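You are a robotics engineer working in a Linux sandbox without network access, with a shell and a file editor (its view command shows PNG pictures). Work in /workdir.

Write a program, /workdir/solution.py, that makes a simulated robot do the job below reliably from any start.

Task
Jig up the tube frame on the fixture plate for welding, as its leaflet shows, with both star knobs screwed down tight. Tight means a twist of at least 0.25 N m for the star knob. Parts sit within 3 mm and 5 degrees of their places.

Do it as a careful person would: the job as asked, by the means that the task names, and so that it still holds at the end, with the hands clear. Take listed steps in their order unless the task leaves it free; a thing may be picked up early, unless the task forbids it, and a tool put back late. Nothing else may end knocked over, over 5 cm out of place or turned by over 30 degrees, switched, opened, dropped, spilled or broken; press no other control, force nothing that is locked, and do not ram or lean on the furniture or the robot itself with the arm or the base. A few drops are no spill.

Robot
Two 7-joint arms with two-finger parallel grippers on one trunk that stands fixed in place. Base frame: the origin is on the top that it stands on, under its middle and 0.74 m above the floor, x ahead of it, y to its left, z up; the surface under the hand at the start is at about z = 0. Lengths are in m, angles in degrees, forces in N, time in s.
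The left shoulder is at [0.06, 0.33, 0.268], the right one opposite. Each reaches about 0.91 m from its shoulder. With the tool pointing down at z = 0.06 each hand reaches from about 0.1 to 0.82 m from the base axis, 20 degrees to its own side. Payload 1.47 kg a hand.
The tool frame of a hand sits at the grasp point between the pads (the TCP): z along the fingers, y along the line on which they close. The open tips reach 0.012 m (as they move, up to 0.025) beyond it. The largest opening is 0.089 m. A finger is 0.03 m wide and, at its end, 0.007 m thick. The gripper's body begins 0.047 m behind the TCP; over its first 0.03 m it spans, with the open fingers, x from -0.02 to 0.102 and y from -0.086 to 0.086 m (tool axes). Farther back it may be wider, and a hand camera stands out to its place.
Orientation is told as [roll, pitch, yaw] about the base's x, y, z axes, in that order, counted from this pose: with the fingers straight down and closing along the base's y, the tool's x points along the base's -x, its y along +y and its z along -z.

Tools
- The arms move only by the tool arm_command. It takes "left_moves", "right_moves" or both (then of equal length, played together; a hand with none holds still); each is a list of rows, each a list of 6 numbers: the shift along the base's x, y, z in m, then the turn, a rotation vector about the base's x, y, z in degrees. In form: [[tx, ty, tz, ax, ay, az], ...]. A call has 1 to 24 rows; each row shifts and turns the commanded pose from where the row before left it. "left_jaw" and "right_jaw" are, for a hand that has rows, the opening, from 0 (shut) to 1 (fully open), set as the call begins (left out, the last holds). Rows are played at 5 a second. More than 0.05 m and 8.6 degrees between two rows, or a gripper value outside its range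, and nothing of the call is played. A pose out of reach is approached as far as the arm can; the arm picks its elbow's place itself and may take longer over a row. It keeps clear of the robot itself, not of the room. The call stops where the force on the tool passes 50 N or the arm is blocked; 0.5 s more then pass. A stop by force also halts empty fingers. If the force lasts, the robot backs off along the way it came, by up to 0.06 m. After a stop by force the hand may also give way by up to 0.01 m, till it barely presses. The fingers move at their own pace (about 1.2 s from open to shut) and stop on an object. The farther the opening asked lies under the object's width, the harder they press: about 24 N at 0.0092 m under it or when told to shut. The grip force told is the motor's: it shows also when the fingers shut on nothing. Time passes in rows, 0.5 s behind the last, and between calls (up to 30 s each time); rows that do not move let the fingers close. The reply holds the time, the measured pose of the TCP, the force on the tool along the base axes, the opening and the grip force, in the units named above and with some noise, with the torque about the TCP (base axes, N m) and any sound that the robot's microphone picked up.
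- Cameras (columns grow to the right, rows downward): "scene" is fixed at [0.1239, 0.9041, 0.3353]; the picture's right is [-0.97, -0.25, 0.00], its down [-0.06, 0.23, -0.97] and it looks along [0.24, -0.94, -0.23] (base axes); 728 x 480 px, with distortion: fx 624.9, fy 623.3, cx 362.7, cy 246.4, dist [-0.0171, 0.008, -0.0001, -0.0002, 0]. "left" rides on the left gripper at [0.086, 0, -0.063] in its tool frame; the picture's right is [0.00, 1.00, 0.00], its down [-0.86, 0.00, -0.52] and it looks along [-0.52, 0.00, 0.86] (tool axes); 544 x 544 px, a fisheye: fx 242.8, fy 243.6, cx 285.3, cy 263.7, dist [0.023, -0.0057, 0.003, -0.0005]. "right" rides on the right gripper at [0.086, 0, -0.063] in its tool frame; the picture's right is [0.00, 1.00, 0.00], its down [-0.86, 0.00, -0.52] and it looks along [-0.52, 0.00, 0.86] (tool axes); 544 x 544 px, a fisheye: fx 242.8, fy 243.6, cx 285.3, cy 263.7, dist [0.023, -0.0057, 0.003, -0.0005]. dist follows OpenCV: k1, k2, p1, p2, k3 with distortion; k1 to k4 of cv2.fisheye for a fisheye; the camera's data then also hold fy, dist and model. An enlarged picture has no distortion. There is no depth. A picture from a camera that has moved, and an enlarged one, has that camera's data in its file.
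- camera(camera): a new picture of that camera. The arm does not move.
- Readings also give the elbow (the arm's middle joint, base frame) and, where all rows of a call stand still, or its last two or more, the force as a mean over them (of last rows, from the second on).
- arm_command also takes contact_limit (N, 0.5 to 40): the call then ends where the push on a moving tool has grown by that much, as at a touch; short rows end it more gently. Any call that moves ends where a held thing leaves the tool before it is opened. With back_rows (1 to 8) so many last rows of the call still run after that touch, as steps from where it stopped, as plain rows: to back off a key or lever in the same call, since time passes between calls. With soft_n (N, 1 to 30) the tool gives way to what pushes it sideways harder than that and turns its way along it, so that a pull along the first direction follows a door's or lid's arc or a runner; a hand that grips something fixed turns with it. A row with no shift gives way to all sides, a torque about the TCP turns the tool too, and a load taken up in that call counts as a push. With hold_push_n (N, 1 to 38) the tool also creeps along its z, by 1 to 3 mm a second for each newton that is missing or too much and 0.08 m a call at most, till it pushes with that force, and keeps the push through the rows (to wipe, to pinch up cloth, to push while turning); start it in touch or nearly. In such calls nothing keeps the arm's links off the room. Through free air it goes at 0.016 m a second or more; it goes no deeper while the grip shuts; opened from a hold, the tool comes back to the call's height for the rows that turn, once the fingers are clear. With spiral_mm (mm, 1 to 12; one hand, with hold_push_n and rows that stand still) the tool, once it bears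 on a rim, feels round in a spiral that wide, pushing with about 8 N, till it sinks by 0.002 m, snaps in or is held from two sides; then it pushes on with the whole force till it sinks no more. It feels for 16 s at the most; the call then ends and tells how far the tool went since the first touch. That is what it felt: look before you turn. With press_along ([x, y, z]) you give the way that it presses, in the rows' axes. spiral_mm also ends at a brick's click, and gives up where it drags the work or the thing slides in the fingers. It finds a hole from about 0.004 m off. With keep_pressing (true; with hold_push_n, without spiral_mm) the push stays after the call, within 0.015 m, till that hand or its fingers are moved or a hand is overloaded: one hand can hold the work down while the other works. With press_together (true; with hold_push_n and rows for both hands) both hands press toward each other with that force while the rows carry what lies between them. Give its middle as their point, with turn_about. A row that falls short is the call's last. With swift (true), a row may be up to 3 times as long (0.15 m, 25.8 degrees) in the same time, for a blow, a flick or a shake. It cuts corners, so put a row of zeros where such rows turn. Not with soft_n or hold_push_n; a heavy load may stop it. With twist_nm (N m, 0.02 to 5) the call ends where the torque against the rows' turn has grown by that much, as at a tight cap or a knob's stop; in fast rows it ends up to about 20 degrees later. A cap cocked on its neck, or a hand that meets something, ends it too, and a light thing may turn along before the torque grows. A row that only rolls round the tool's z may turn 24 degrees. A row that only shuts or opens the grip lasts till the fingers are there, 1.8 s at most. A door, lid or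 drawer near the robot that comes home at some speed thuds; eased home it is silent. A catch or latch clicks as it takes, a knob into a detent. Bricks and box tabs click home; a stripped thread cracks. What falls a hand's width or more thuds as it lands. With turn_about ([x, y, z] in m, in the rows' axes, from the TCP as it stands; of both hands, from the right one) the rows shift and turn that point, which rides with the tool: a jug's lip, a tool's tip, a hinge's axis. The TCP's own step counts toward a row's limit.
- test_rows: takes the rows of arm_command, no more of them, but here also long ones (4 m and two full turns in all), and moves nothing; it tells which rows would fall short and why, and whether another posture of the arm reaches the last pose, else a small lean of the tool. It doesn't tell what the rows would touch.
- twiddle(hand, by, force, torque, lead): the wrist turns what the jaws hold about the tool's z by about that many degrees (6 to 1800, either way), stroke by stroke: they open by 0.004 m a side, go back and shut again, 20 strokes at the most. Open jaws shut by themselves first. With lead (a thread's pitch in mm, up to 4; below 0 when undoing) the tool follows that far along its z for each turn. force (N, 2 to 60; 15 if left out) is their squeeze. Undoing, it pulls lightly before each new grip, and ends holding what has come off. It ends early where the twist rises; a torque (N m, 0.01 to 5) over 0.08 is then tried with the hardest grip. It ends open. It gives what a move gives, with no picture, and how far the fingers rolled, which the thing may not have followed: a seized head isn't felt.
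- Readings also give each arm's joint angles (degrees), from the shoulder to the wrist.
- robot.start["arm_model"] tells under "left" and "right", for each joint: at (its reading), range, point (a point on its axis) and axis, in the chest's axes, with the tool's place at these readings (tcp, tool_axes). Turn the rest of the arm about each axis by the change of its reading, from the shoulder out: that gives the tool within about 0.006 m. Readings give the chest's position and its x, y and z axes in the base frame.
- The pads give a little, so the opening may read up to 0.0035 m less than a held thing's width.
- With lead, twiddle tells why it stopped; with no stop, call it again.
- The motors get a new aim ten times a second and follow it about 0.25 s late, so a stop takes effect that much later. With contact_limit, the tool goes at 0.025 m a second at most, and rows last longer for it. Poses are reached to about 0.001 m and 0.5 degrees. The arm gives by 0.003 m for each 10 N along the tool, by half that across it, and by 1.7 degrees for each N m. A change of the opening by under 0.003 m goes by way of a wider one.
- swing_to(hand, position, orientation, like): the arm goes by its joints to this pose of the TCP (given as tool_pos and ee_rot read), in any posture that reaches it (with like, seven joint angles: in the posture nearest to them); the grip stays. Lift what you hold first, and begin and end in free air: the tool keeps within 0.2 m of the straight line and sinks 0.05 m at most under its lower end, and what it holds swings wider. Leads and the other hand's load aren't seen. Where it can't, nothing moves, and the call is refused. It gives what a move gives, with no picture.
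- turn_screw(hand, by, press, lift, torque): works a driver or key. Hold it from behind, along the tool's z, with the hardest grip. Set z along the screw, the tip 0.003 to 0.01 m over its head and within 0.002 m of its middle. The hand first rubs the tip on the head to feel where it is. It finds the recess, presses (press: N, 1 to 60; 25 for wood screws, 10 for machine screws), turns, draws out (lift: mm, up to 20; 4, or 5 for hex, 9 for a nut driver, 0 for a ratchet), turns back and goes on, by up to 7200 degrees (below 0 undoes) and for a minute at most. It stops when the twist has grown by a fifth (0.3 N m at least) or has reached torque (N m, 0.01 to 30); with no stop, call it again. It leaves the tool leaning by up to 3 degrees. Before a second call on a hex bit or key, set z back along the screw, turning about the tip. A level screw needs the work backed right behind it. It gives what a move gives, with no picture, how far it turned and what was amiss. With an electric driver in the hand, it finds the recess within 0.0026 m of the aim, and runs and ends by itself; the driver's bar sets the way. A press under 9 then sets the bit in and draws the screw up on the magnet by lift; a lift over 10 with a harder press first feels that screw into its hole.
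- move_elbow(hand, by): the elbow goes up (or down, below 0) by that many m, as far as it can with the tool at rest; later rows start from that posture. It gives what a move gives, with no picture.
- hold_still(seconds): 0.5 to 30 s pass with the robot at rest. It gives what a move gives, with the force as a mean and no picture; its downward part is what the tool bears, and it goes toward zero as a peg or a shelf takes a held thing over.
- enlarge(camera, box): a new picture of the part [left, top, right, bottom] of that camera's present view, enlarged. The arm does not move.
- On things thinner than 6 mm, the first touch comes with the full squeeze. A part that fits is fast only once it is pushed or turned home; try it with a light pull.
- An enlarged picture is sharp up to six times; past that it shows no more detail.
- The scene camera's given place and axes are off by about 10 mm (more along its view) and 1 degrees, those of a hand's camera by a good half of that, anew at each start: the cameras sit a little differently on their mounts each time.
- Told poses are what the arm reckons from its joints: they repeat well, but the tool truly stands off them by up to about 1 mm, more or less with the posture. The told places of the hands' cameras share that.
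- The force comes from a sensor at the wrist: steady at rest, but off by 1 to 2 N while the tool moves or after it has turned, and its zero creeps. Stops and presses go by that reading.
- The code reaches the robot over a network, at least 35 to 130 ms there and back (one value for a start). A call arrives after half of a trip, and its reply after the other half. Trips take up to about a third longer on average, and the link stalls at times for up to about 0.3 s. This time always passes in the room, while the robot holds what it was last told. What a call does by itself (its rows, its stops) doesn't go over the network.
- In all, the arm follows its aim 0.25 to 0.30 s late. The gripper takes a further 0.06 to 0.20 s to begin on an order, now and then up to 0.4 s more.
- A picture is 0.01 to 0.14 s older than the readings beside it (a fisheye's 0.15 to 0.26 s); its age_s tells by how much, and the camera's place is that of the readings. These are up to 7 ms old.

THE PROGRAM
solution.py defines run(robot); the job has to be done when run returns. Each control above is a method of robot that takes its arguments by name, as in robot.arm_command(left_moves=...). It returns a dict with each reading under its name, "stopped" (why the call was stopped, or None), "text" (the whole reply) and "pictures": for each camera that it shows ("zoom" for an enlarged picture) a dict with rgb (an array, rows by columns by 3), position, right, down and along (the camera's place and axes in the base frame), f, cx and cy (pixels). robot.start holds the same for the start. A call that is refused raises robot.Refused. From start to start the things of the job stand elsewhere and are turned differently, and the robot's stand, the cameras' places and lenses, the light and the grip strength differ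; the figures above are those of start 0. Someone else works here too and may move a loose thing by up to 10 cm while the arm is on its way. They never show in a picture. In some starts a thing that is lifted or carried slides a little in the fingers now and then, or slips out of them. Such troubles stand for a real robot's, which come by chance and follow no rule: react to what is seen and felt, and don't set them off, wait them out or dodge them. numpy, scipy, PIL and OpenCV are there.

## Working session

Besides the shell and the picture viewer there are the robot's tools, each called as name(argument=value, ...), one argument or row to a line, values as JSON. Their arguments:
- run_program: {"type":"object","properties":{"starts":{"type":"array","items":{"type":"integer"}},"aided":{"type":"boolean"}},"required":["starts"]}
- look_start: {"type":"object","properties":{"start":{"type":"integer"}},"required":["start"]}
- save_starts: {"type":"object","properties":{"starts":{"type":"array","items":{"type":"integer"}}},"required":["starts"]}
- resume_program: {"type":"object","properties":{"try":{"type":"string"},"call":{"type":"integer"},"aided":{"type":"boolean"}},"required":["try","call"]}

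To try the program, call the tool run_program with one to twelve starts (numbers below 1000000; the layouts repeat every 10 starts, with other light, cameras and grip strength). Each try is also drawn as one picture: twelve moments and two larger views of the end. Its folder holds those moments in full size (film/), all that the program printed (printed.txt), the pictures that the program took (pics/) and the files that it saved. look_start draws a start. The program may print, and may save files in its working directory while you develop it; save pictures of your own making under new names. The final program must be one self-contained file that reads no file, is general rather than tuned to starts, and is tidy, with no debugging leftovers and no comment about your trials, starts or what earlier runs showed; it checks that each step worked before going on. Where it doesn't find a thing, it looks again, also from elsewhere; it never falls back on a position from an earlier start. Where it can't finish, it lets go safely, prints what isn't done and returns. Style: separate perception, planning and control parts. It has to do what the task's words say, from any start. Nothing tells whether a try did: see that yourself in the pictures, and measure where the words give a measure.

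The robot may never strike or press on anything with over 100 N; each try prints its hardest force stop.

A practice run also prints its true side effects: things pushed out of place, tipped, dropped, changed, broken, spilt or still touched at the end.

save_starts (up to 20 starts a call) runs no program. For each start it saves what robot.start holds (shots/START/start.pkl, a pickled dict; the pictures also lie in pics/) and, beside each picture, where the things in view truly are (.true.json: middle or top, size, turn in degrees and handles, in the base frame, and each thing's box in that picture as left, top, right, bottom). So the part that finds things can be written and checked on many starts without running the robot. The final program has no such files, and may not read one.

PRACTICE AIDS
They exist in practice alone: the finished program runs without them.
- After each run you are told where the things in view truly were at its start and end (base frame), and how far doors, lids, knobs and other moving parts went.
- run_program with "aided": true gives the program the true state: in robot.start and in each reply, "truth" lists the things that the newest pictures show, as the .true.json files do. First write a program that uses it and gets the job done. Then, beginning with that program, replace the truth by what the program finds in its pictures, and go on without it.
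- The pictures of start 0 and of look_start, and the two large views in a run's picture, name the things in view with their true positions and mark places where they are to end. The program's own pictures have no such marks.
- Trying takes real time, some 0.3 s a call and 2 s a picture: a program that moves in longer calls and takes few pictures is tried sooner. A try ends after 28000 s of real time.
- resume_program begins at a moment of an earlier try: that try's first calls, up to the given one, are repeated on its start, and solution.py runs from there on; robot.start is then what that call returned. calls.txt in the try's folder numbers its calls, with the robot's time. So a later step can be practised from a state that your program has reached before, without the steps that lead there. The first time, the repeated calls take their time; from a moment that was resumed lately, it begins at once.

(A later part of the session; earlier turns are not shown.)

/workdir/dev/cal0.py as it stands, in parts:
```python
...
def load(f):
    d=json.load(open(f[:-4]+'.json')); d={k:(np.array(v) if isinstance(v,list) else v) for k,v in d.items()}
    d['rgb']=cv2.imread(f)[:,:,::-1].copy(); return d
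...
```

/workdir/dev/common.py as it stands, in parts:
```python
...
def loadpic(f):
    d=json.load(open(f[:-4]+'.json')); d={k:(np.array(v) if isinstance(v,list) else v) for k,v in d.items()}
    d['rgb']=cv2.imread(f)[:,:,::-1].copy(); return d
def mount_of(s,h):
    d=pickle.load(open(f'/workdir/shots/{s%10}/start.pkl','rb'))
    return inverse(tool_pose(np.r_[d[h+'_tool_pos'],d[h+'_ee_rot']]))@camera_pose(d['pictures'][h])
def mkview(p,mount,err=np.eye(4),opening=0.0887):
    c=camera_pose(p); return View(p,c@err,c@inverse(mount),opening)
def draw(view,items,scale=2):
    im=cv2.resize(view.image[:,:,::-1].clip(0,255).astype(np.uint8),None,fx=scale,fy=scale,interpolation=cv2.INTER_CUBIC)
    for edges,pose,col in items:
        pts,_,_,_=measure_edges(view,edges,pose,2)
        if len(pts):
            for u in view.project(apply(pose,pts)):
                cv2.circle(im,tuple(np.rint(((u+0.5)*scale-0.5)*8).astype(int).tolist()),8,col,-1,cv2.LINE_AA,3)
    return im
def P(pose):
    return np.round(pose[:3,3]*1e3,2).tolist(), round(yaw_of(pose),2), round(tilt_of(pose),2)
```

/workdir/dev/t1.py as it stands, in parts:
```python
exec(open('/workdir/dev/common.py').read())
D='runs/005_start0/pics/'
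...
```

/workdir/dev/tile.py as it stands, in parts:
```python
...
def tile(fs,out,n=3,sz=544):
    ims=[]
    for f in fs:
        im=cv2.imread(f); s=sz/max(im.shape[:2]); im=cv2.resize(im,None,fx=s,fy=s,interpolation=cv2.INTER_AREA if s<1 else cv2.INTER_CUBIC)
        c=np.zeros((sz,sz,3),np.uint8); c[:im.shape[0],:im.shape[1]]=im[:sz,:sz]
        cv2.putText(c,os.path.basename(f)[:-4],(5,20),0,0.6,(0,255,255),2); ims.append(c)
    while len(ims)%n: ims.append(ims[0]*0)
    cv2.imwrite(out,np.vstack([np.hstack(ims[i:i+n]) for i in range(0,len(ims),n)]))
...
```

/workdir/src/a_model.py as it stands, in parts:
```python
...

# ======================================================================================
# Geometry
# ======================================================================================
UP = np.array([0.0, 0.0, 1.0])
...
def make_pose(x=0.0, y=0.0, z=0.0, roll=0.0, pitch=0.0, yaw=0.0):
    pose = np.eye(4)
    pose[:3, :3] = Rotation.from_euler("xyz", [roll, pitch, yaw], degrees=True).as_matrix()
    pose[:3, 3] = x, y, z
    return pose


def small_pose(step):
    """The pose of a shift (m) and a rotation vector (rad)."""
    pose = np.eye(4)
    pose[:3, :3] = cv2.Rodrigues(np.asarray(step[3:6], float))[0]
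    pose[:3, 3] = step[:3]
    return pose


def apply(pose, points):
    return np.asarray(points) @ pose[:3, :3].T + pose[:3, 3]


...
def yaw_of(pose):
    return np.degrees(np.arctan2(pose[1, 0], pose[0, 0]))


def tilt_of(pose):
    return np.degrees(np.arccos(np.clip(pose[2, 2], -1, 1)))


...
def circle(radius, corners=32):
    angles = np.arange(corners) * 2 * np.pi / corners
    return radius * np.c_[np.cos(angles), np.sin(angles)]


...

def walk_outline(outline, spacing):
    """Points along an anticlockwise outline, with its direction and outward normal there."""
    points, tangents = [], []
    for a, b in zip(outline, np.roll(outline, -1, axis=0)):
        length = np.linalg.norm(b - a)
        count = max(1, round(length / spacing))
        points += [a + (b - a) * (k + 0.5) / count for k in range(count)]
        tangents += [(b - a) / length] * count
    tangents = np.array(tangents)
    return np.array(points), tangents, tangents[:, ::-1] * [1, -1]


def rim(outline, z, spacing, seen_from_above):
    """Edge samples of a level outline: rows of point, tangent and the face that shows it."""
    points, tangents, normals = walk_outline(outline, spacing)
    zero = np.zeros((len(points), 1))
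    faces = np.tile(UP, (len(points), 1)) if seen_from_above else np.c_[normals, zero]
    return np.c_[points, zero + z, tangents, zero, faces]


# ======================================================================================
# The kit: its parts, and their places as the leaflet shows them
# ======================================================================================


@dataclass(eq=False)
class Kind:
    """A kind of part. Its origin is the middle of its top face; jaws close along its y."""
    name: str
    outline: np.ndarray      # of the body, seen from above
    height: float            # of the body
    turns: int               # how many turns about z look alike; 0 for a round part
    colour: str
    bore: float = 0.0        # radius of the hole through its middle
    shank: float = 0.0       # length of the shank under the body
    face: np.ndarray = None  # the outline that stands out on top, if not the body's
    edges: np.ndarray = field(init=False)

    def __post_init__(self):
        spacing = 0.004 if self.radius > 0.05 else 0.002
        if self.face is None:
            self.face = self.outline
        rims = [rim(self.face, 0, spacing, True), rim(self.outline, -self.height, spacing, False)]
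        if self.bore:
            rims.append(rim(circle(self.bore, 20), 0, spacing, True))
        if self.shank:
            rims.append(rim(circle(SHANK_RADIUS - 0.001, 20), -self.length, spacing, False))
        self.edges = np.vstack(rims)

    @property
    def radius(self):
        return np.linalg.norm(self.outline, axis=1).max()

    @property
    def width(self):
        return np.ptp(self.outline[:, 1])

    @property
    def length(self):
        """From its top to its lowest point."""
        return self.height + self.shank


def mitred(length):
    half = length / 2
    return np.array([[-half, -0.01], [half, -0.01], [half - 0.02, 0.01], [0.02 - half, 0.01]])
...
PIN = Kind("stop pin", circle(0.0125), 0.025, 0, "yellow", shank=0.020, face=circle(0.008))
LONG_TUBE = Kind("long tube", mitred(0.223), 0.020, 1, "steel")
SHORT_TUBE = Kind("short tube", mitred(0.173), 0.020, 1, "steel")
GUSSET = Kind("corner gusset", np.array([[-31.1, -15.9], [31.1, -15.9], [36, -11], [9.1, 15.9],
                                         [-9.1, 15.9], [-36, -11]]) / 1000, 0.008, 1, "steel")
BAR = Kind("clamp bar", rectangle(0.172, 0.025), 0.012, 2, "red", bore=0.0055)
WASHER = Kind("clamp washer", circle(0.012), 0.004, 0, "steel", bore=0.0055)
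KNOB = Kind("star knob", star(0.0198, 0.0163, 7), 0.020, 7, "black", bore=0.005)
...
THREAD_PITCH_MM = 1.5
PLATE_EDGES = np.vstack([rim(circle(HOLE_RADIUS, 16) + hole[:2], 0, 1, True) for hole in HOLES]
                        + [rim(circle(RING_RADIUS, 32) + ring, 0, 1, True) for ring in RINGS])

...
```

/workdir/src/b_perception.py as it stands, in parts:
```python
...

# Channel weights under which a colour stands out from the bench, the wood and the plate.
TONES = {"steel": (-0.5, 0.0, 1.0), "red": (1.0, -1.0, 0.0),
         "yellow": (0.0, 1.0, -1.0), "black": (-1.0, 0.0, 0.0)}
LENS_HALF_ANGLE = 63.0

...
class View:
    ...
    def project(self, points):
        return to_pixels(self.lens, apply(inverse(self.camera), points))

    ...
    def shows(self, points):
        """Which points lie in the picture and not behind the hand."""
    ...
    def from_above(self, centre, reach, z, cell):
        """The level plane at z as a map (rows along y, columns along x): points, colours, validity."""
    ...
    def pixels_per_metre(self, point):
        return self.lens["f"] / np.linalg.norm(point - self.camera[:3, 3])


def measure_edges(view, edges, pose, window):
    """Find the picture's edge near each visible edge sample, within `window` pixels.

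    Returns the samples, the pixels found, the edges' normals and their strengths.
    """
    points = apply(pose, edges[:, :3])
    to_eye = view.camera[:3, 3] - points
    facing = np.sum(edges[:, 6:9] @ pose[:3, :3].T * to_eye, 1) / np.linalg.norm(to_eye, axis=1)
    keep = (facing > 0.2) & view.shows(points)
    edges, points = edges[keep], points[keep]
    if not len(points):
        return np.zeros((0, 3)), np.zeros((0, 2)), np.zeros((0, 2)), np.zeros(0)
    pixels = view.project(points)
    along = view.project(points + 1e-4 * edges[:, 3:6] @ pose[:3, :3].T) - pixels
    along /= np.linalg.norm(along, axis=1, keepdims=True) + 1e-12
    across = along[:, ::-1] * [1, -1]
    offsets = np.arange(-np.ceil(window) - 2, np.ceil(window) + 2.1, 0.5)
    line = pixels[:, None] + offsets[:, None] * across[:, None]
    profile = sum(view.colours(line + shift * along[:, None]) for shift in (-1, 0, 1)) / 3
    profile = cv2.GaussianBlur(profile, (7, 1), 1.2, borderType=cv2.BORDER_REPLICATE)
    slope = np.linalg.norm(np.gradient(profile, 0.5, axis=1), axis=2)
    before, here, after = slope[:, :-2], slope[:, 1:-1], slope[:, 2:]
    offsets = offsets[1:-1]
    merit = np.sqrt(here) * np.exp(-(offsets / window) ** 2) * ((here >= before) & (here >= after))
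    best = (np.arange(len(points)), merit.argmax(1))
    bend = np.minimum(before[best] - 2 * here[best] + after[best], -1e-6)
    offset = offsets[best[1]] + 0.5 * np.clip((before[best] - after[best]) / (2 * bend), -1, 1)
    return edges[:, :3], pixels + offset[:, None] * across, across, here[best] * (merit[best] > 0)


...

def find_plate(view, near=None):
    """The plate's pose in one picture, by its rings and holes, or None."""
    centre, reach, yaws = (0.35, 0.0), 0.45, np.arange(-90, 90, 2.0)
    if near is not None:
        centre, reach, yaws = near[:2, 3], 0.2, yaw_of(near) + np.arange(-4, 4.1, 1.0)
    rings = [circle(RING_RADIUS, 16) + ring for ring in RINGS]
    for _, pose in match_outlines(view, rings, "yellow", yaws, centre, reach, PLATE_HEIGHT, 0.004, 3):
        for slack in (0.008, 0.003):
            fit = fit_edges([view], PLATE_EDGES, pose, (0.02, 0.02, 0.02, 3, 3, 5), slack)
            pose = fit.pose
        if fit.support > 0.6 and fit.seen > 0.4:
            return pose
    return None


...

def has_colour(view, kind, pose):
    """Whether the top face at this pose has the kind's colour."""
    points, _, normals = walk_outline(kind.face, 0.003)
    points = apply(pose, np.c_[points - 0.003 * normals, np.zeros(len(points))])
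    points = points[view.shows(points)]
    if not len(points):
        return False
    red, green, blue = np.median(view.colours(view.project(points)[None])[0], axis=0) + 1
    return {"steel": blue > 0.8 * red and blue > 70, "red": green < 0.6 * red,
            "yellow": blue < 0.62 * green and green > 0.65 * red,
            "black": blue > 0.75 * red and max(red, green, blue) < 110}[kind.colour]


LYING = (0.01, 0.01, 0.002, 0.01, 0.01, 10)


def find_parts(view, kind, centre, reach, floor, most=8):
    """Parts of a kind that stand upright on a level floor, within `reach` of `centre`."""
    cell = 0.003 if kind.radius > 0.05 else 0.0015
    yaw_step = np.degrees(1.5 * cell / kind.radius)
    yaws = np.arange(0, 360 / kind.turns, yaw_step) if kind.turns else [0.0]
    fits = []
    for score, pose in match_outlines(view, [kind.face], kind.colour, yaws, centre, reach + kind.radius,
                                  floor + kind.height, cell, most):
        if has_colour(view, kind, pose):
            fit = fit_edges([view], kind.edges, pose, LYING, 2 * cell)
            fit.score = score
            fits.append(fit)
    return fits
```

View /workdir/dev/a.png

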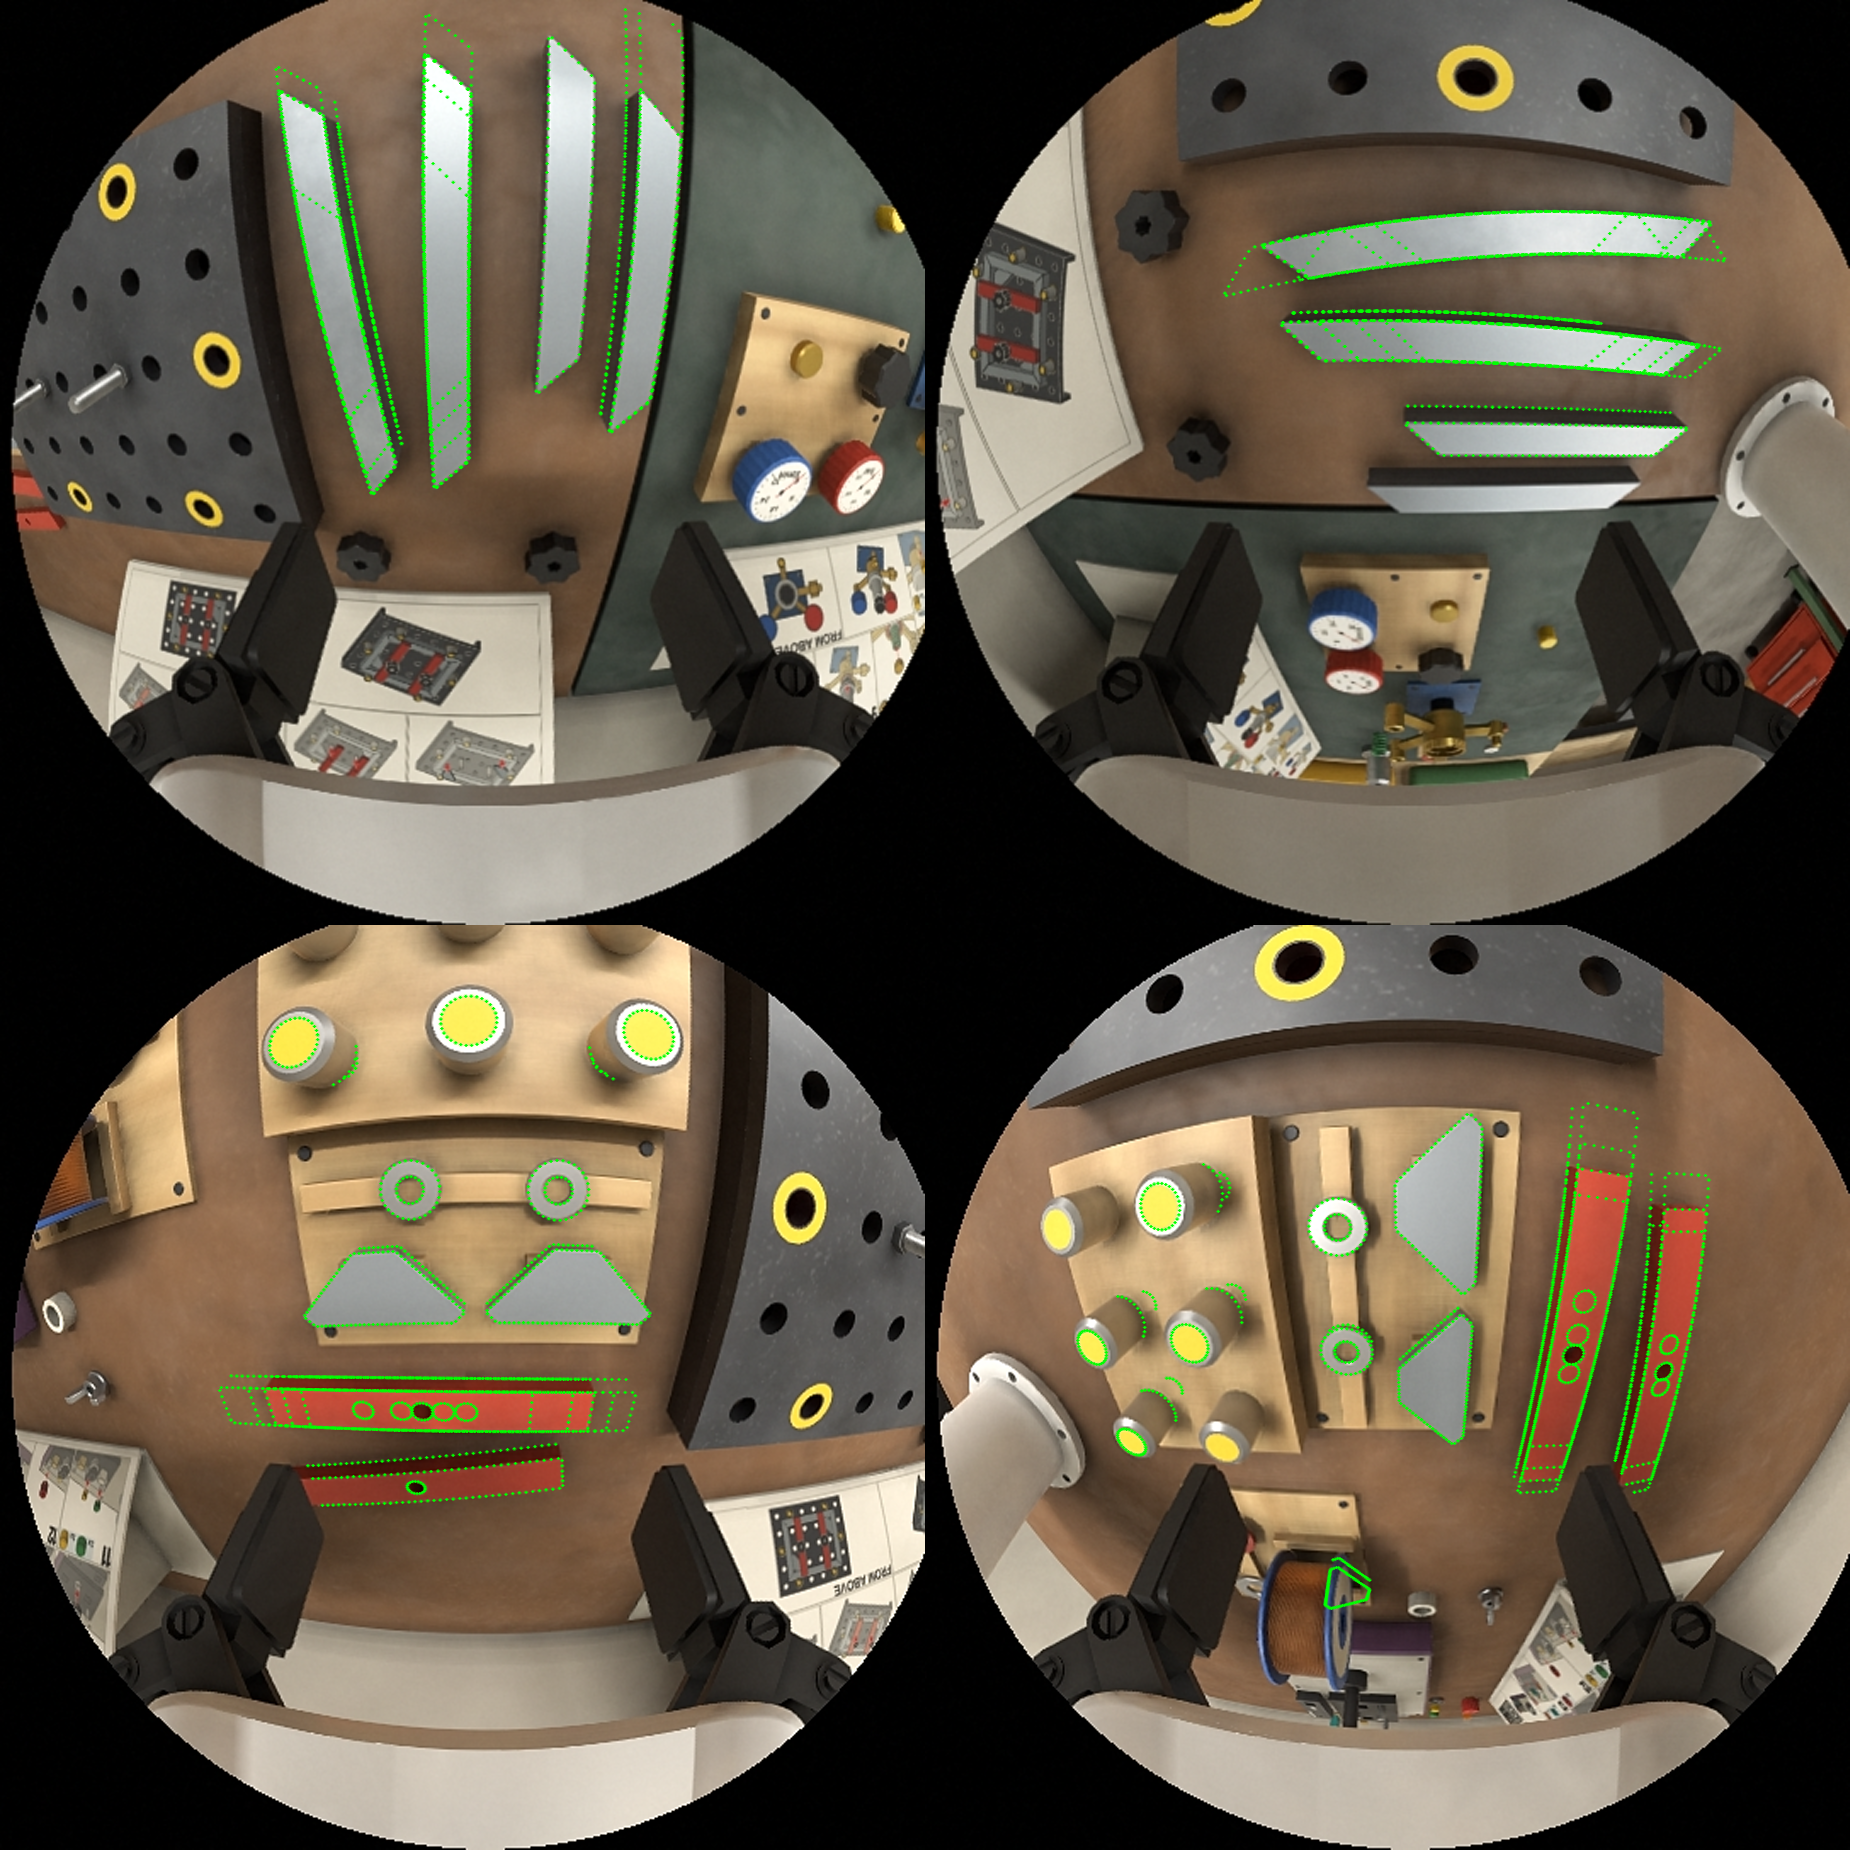

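```bash
cd /workdir; python3 - <<'E'
import re
s=open('src/a_model.py').read()
a=s.index('def walk_outline'); b=s.index('# ======================================================================================\n# The kit')
s=s[:a]+'''def walk_outline(outline, spacing):
    """Points along an anticlockwise outline, with the outward normal and the side's number there.

    An outline of many corners counts as having four sides.
    """
    points, normals, sides = [], [], []
    for side, (a, b) in enumerate(zip(outline, np.roll(outline, -1, axis=0))):
        length = np.linalg.norm(b - a)
        count = max(1, round(length / spacing))
        points += [a + (b - a) * (k + 0.5) / count for k in range(count)]
        normals += [(b - a)[::-1] * [1, -1] / length] * count
        sides += [side if len(outline) < 8 else 4 * side // len(outline)] * count
    return np.array(points), np.array(normals), np.array(sides)


def rim(outline, z, spacing, on_top, side=None):
    """Edge samples of a level outline: rows of point, tangent, normal of the face that shows it, side.

    A side of -1 marks an edge that may help a fit but need not be found.
    """
    points, normals, sides = walk_outline(outline, spacing)
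    zero = np.zeros(len(points))
    faces = np.tile(UP, (len(points), 1)) if on_top else np.c_[normals, zero]
    return np.c_[points, zero + z, -normals[:, 1], normals[:, 0], zero, faces, sides if side is None else zero + side]


'''+s[b:]
s=s.replace('''rim(self.outline, -self.height, spacing, False)]''','''rim(self.outline, -self.height, spacing, False, -1)]''')
s=s.replace('''rims.append(rim(circle(self.bore, 20), 0, spacing, True))''','''rims.append(rim(circle(self.bore, 20), 0, spacing, True, 8))''')
s=s.replace('''-self.length, spacing, False))''','''-self.length, spacing, False, -1))
            rims.append(rim(self.outline, -0.0025, spacing, True, 8))''')
s=s.replace('''hole[:2], 0, 1, True) for''','''hole[:2], 0, 1, True, 0) for''').replace('''ring, 0, 1, True) for''','''ring, 0, 1, True, 0) for''')
open('src/a_model.py','w').write(s)

s=open('src/b_perception.py').read()
a=s.index('# Channel weights'); b=s.index('LENS_HALF_ANGLE =')
s=s[:a]+s[b:]
s=s.replace("return np.zeros((0, 3)), np.zeros((0, 2))","return edges, np.zeros((0, 2))").replace("return edges[:, :3], pixels +","return edges, pixels +")
a=s.index('@dataclass\nclass Fit'); b=s.index('def find_plate')
s=s[:a]+'''@dataclass
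class Fit:
    pose: np.ndarray
    support: float = 0.0  # mean share of each side that the pictures bear out
    weakest: float = 0.0  # that share for the worst side
    sides: float = 0.0    # share of the sides that are in view
    views: int = 0        # pictures that bear most of it out

    @property
    def sound(self):
        return self.support > 0.8 and self.weakest > 0.45 and self.sides > 0.7


def fit_edges(views, edges, pose, freedom, slack=0.003):
    """Move a model from `pose`, at most about `slack` off, onto the pictures' edges.

    `freedom` is the spread allowed in each of the model's own shifts (m) and turns (degrees).
    """
    spread = np.r_[freedom[:3], np.radians(freedom[3:])]
    step = np.zeros(6)

    def misses(step, found):
        moved = pose @ small_pose(step * spread)
        return np.concatenate([np.sum((view.project(apply(moved, samples[:, :3])) - pixels) * normals, 1)
                               for view, (samples, pixels, normals, _) in zip(views, found)])

    for narrowing in (1.0, 0.7, 0.45, 0.25, 0.1, 0.0, 0.0):
        moved = pose @ small_pose(step * spread)
        scales = [view.pixels_per_metre(moved[:3, 3]) for view in views]
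        floors = [max(1.0, 0.0004 * scale) for scale in scales]
        windows = [max(1.8 * floor, narrowing * slack * scale) for floor, scale in zip(floors, scales)]
        found = [measure_edges(view, edges, moved, window) for view, window in zip(views, windows)]
        counts = [len(each[0]) for each in found]
        sides = np.concatenate([each[0][:, 9] for each in found])
        if np.sum(sides >= 0) < 8:
            return Fit(moved)
        clear = np.concatenate([each[3] / view.faint_edge for view, each in zip(views, found)])
        trust = np.clip(clear / 2, 0, 1) ** 2 * np.where(sides < 0, 0.3, 1.0)
        soft = np.repeat(windows, counts) / 3.5
        miss = misses(step, found)
        slopes = np.stack([(misses(step + 1e-3 * unit, found) - miss) / 1e-3 for unit in np.eye(6)], 1)
        change = np.zeros(6)
        for _ in range(4):
            weight = trust / (soft ** 2 + (miss + slopes @ change) ** 2)
            change = np.linalg.solve(slopes.T * weight @ slopes + np.eye(6), -slopes.T @ (weight * miss) - step)
        step = step + change
    borne_out = (np.abs(miss + slopes @ change) < np.repeat(floors, counts)) & (clear > 1)
    all_sides = np.unique(edges[edges[:, 9] >= 0, 9])
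    shares = [borne_out[sides == side].mean() for side in all_sides if np.sum(sides == side) > 2] or [0.0]
    owners = np.repeat(np.arange(len(views)), counts)
    agreeing = sum(np.sum(borne_out & (owners == k) & (sides >= 0)) > 0.5 * np.sum(edges[:, 9] >= 0)
                   for k in range(len(views)))
    return Fit(pose @ small_pose(step * spread), np.mean(shares), min(shares), len(shares) / len(all_sides), agreeing)


def is_colour(name, colours):
    red, green, blue = np.moveaxis(colours, -1, 0) + 1
    if name == "steel":
        return (blue > 0.78 * red) & (blue > 70) & (green < 1.25 * red)
    if name == "red":
        return green < 0.55 * red
    if name == "yellow":
        return (blue < 0.58 * green) & (green > 0.7 * red)
    return (blue > 0.75 * red) & (green < 1.2 * red) & (green < 100)


def match_outlines(view, outlines, colour, yaws, centre, reach, z, cell, most):
    """Level poses at which the outlines run along edges and enclose the colour, best first."""
    points, colours, valid = view.from_above(centre, reach, z, cell)
    along_y, along_x = np.gradient(cv2.GaussianBlur(colours, (0, 0), 0.7), axis=(0, 1))
    xx, yy, xy = np.sum(along_x ** 2, 2), np.sum(along_y ** 2, 2), np.sum(along_x * along_y, 2)
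    maps = [cv2.GaussianBlur(part * valid / (xx + yy + 16), (0, 0), 0.7) for part in (xx - yy, 2 * xy)]
    maps.append(np.float32(is_colour(colour, colours) & valid))
    spots, normals, sides = (np.concatenate(part) for part in zip(*(walk_outline(o, 1.5 * cell) for o in outlines)))
    weights = np.bincount(sides)[sides] ** -0.6
    weights /= weights.sum()
    inner = (spots - 0.003 * normals)[::2]
    margin, size = int(np.linalg.norm(spots, axis=1).max() / cell) + 3, len(valid)
    maps = [np.pad(each, margin) for each in maps]

    def gather(image, places, factors):
        total = np.zeros((size, size), np.float32)
        for (i, j), factor in zip(np.rint(places / cell).astype(int) + margin, factors):
            cv2.scaleAdd(image[j:j + size, i:i + size], factor, total, dst=total)
        return total

    best, best_yaw = np.zeros((size, size), np.float32), np.zeros((size, size))
    for yaw in yaws:
        turn = make_pose(yaw=yaw)[:2, :2].T
        twice = 2 * (np.arctan2(normals[:, 1], normals[:, 0]) + np.radians(yaw))
        score = gather(maps[0], spots @ turn, weights * np.cos(twice))
        score += gather(maps[1], spots @ turn, weights * np.sin(twice))
        score *= gather(maps[2], inner @ turn, np.full(len(inner), 1 / len(inner)))
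        best_yaw[score > best] = yaw
        best = np.maximum(best, score)
    poses = []
    while len(poses) < most and best.max() > 0.25:
        j, i = np.unravel_index(best.argmax(), best.shape)
        poses.append(make_pose(*points[j, i], yaw=best_yaw[j, i]))
        covered = np.float32(0.7 * spots @ poses[-1][:2, :2].T / cell + [i, j])
        cv2.fillConvexPoly(best, np.rint(cv2.convexHull(covered)).astype(np.int32), 0)
    return poses


'''+s[b:]
s=s.replace("for _, pose in match_outlines(view, rings","for pose in match_outlines(view, rings").replace("if fit.support > 0.6 and fit.seen > 0.4:","if fit.support > 0.6 and fit.views:")
a=s.index('def has_colour')
s=s[:a]+'''def has_colour(view, kind, pose):
    """Whether the top face at this pose has the kind's colour."""
    points, normals, _ = walk_outline(kind.face, 0.003)
    points = apply(pose, np.c_[points - 0.003 * normals, np.zeros(len(points))])
    points = points[view.shows(points)]
    return len(points) > 0 and is_colour(kind.colour, view.colours(view.project(points)[None])).mean() > 0.6


LEVEL = (0.01, 0.01, 0.0002, 0.01, 0.01, 10)
ANY_HEIGHT = (0.01, 0.01, 0.01, 0.01, 0.01, 10)


def along_sight(view, pose, z):
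    """The pose moved along the camera's line of sight to the height z."""
    eye, moved = view.camera[:3, 3], pose.copy()
    moved[:3, 3] = eye + (pose[:3, 3] - eye) * (z - eye[2]) / (pose[2, 3] - eye[2])
    return moved


def propose_parts(view, kind, centre, reach, z, most):
    """Rough poses of upright parts of a kind with their tops near the height z."""
    cell = 0.003 if kind.radius > 0.05 else 0.0015
    yaws = np.arange(0, 360 / kind.turns, np.degrees(1.5 * cell / kind.radius)) if kind.turns else [0.0]
    return match_outlines(view, [kind.face], kind.colour, yaws, centre, reach, z, cell, most)


def find_parts(views, kind, centre, reach, floors):
    """Upright parts of a kind within `reach` of `centre`; two views or more fix their heights."""
    found = []
    for view, floor in itertools.product(views, floors):
        for rough in propose_parts(view, kind, centre, reach, floor + kind.height, 8):
            if any(np.linalg.norm(along_sight(view, rough, f.pose[2, 3])[:2, 3] - f.pose[:2, 3]) < 0.012 for f in found):
                continue
            first = fit_edges([view], kind.edges, rough, ANY_HEIGHT, 0.004)
            if first.support < 0.7:
                continue
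            for shift in (0, 0.006, -0.006, 0.012, -0.012):
                fit = fit_edges(views, kind.edges, along_sight(view, first.pose, rough[2, 3] + shift), ANY_HEIGHT)
                if fit.sound and fit.views > 1 and has_colour(view, kind, fit.pose):
                    found.append(fit)
                    break
    return found
'''
open('src/b_perception.py','w').write(s)
s=open('dev/common.py').read()
s=s.replace("apply(pose,pts)","apply(pose,pts[:,:3])").replace("round(yaw_of(pose),2), round(tilt_of(pose),2)","round(float(yaw_of(pose)),2), round(float(tilt_of(pose)),2)")
s+='''def F(ft): return (*P(ft.pose),'sup %.2f weak %.2f sides %.2f views %d'%(ft.support,ft.weakest,ft.sides,ft.views))
'''
open('dev/common.py','w').write(s)
E
cat > dev/t2.py <<'E'
exec(open('/workdir/dev/common.py').read())
D='runs/005_start0/pics/'
errs=pickle.load(open('dev/errs5.pkl','rb'))
out=[]
for h,fs,kinds,c in (('left',['045_left','041_left','048_left'],[(LONG_TUBE,0),(SHORT_TUBE,0),(KNOB,0)],(0.33,0.28)),('right',['000_right','084_right'],[(PIN,0.026),(GUSSET,0.008),(WASHER,0.008),(BAR,0)],(0.35,-0.25))):
    vs=[mkview(loadpic(D+f+'.png'),mount_of(0,h),errs[h]) for f in fs]; items=[]
    for k,z in kinds:
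        t=time.time(); fs=find_parts(vs,k,c,0.25,[z]); print(k.name,round(time.time()-t,2))
        for ft in fs:
            print('   ',F(ft))
            items.append((k.edges,ft.pose,(0,255,0)))
    out+= [draw(v,items,1.5) for v in vs[:2]]
cv2.imwrite('dev/a.png',np.vstack([np.hstack(out[:2]),np.hstack(out[2:])]))
E
python3 dev/t2.py
```

```text
long tube 3.47
    ([304.3, 260.8, 20.42], -1.06, 0.0, 'sup 1.00 weak 1.00 sides 1.00 views 3')
    ([309.01, 208.01, 20.61], 6.47, 0.0, 'sup 0.99 weak 0.95 sides 1.00 views 3')
short tube 3.63
    ([269.73, 314.59, 20.51], -0.44, 0.0, 'sup 1.00 weak 1.00 sides 1.00 views 3')
    ([291.73, 355.51, 20.68], -0.06, 0.0, 'sup 1.00 weak 1.00 sides 1.00 views 3')
    ([333.77, 210.84, 20.68], 6.48, 0.0, 'sup 0.87 weak 0.48 sides 1.00 views 3')
star knob 0.38
    ([482.74, 325.43, 20.5], 27.88, 0.0, 'sup 0.96 weak 0.92 sides 1.00 views 3')
    ([483.37, 191.2, 21.07], 24.71, 0.0, 'sup 0.98 weak 0.96 sides 1.00 views 3')
stop pin 1.24
    ([279.48, -241.85, 51.32], -0.02, 0.0, 'sup 0.98 weak 0.89 sides 1.00 views 2')
    ([279.37, -189.86, 51.35], -0.04, 0.0, 'sup 0.97 weak 0.89 sides 1.00 views 2')
    ([280.02, -294.35, 50.47], -0.1, 0.0, 'sup 0.82 weak 0.50 sides 1.00 views 2')
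    ([227.5, -241.89, 50.62], -0.06, 0.0, 'sup 0.97 weak 0.88 sides 1.00 views 2')
    ([227.68, -294.27, 50.35], -0.07, 0.0, 'sup 0.96 weak 0.81 sides 1.00 views 2')
    ([227.24, -189.97, 51.76], 0.01, 0.0, 'sup 0.95 weak 0.83 sides 1.00 views 2')
corner gusset 1.39
    ([373.39, -201.72, 20.3], 90.18, 0.0, 'sup 1.00 weak 1.00 sides 1.00 views 2')
    ([373.69, -281.84, 20.15], 90.05, 0.0, 'sup 0.97 weak 0.83 sides 1.00 views 2')
clamp washer 0.8
    ([334.52, -266.27, 15.37], 0.02, 0.0, 'sup 0.97 weak 0.88 sides 1.00 views 2')
    ([334.8, -209.44, 15.24], 0.02, 0.0, 'sup 0.96 weak 0.88 sides 1.00 views 2')
clamp bar 0.61
    ([497.94, -279.38, 12.62], 97.7, 0.0, 'sup 0.98 weak 0.92 sides 1.00 views 2')
    ([441.54, -269.9, 12.42], 89.22, 0.0, 'sup 1.00 weak 1.00 sides 1.00 views 2')
```

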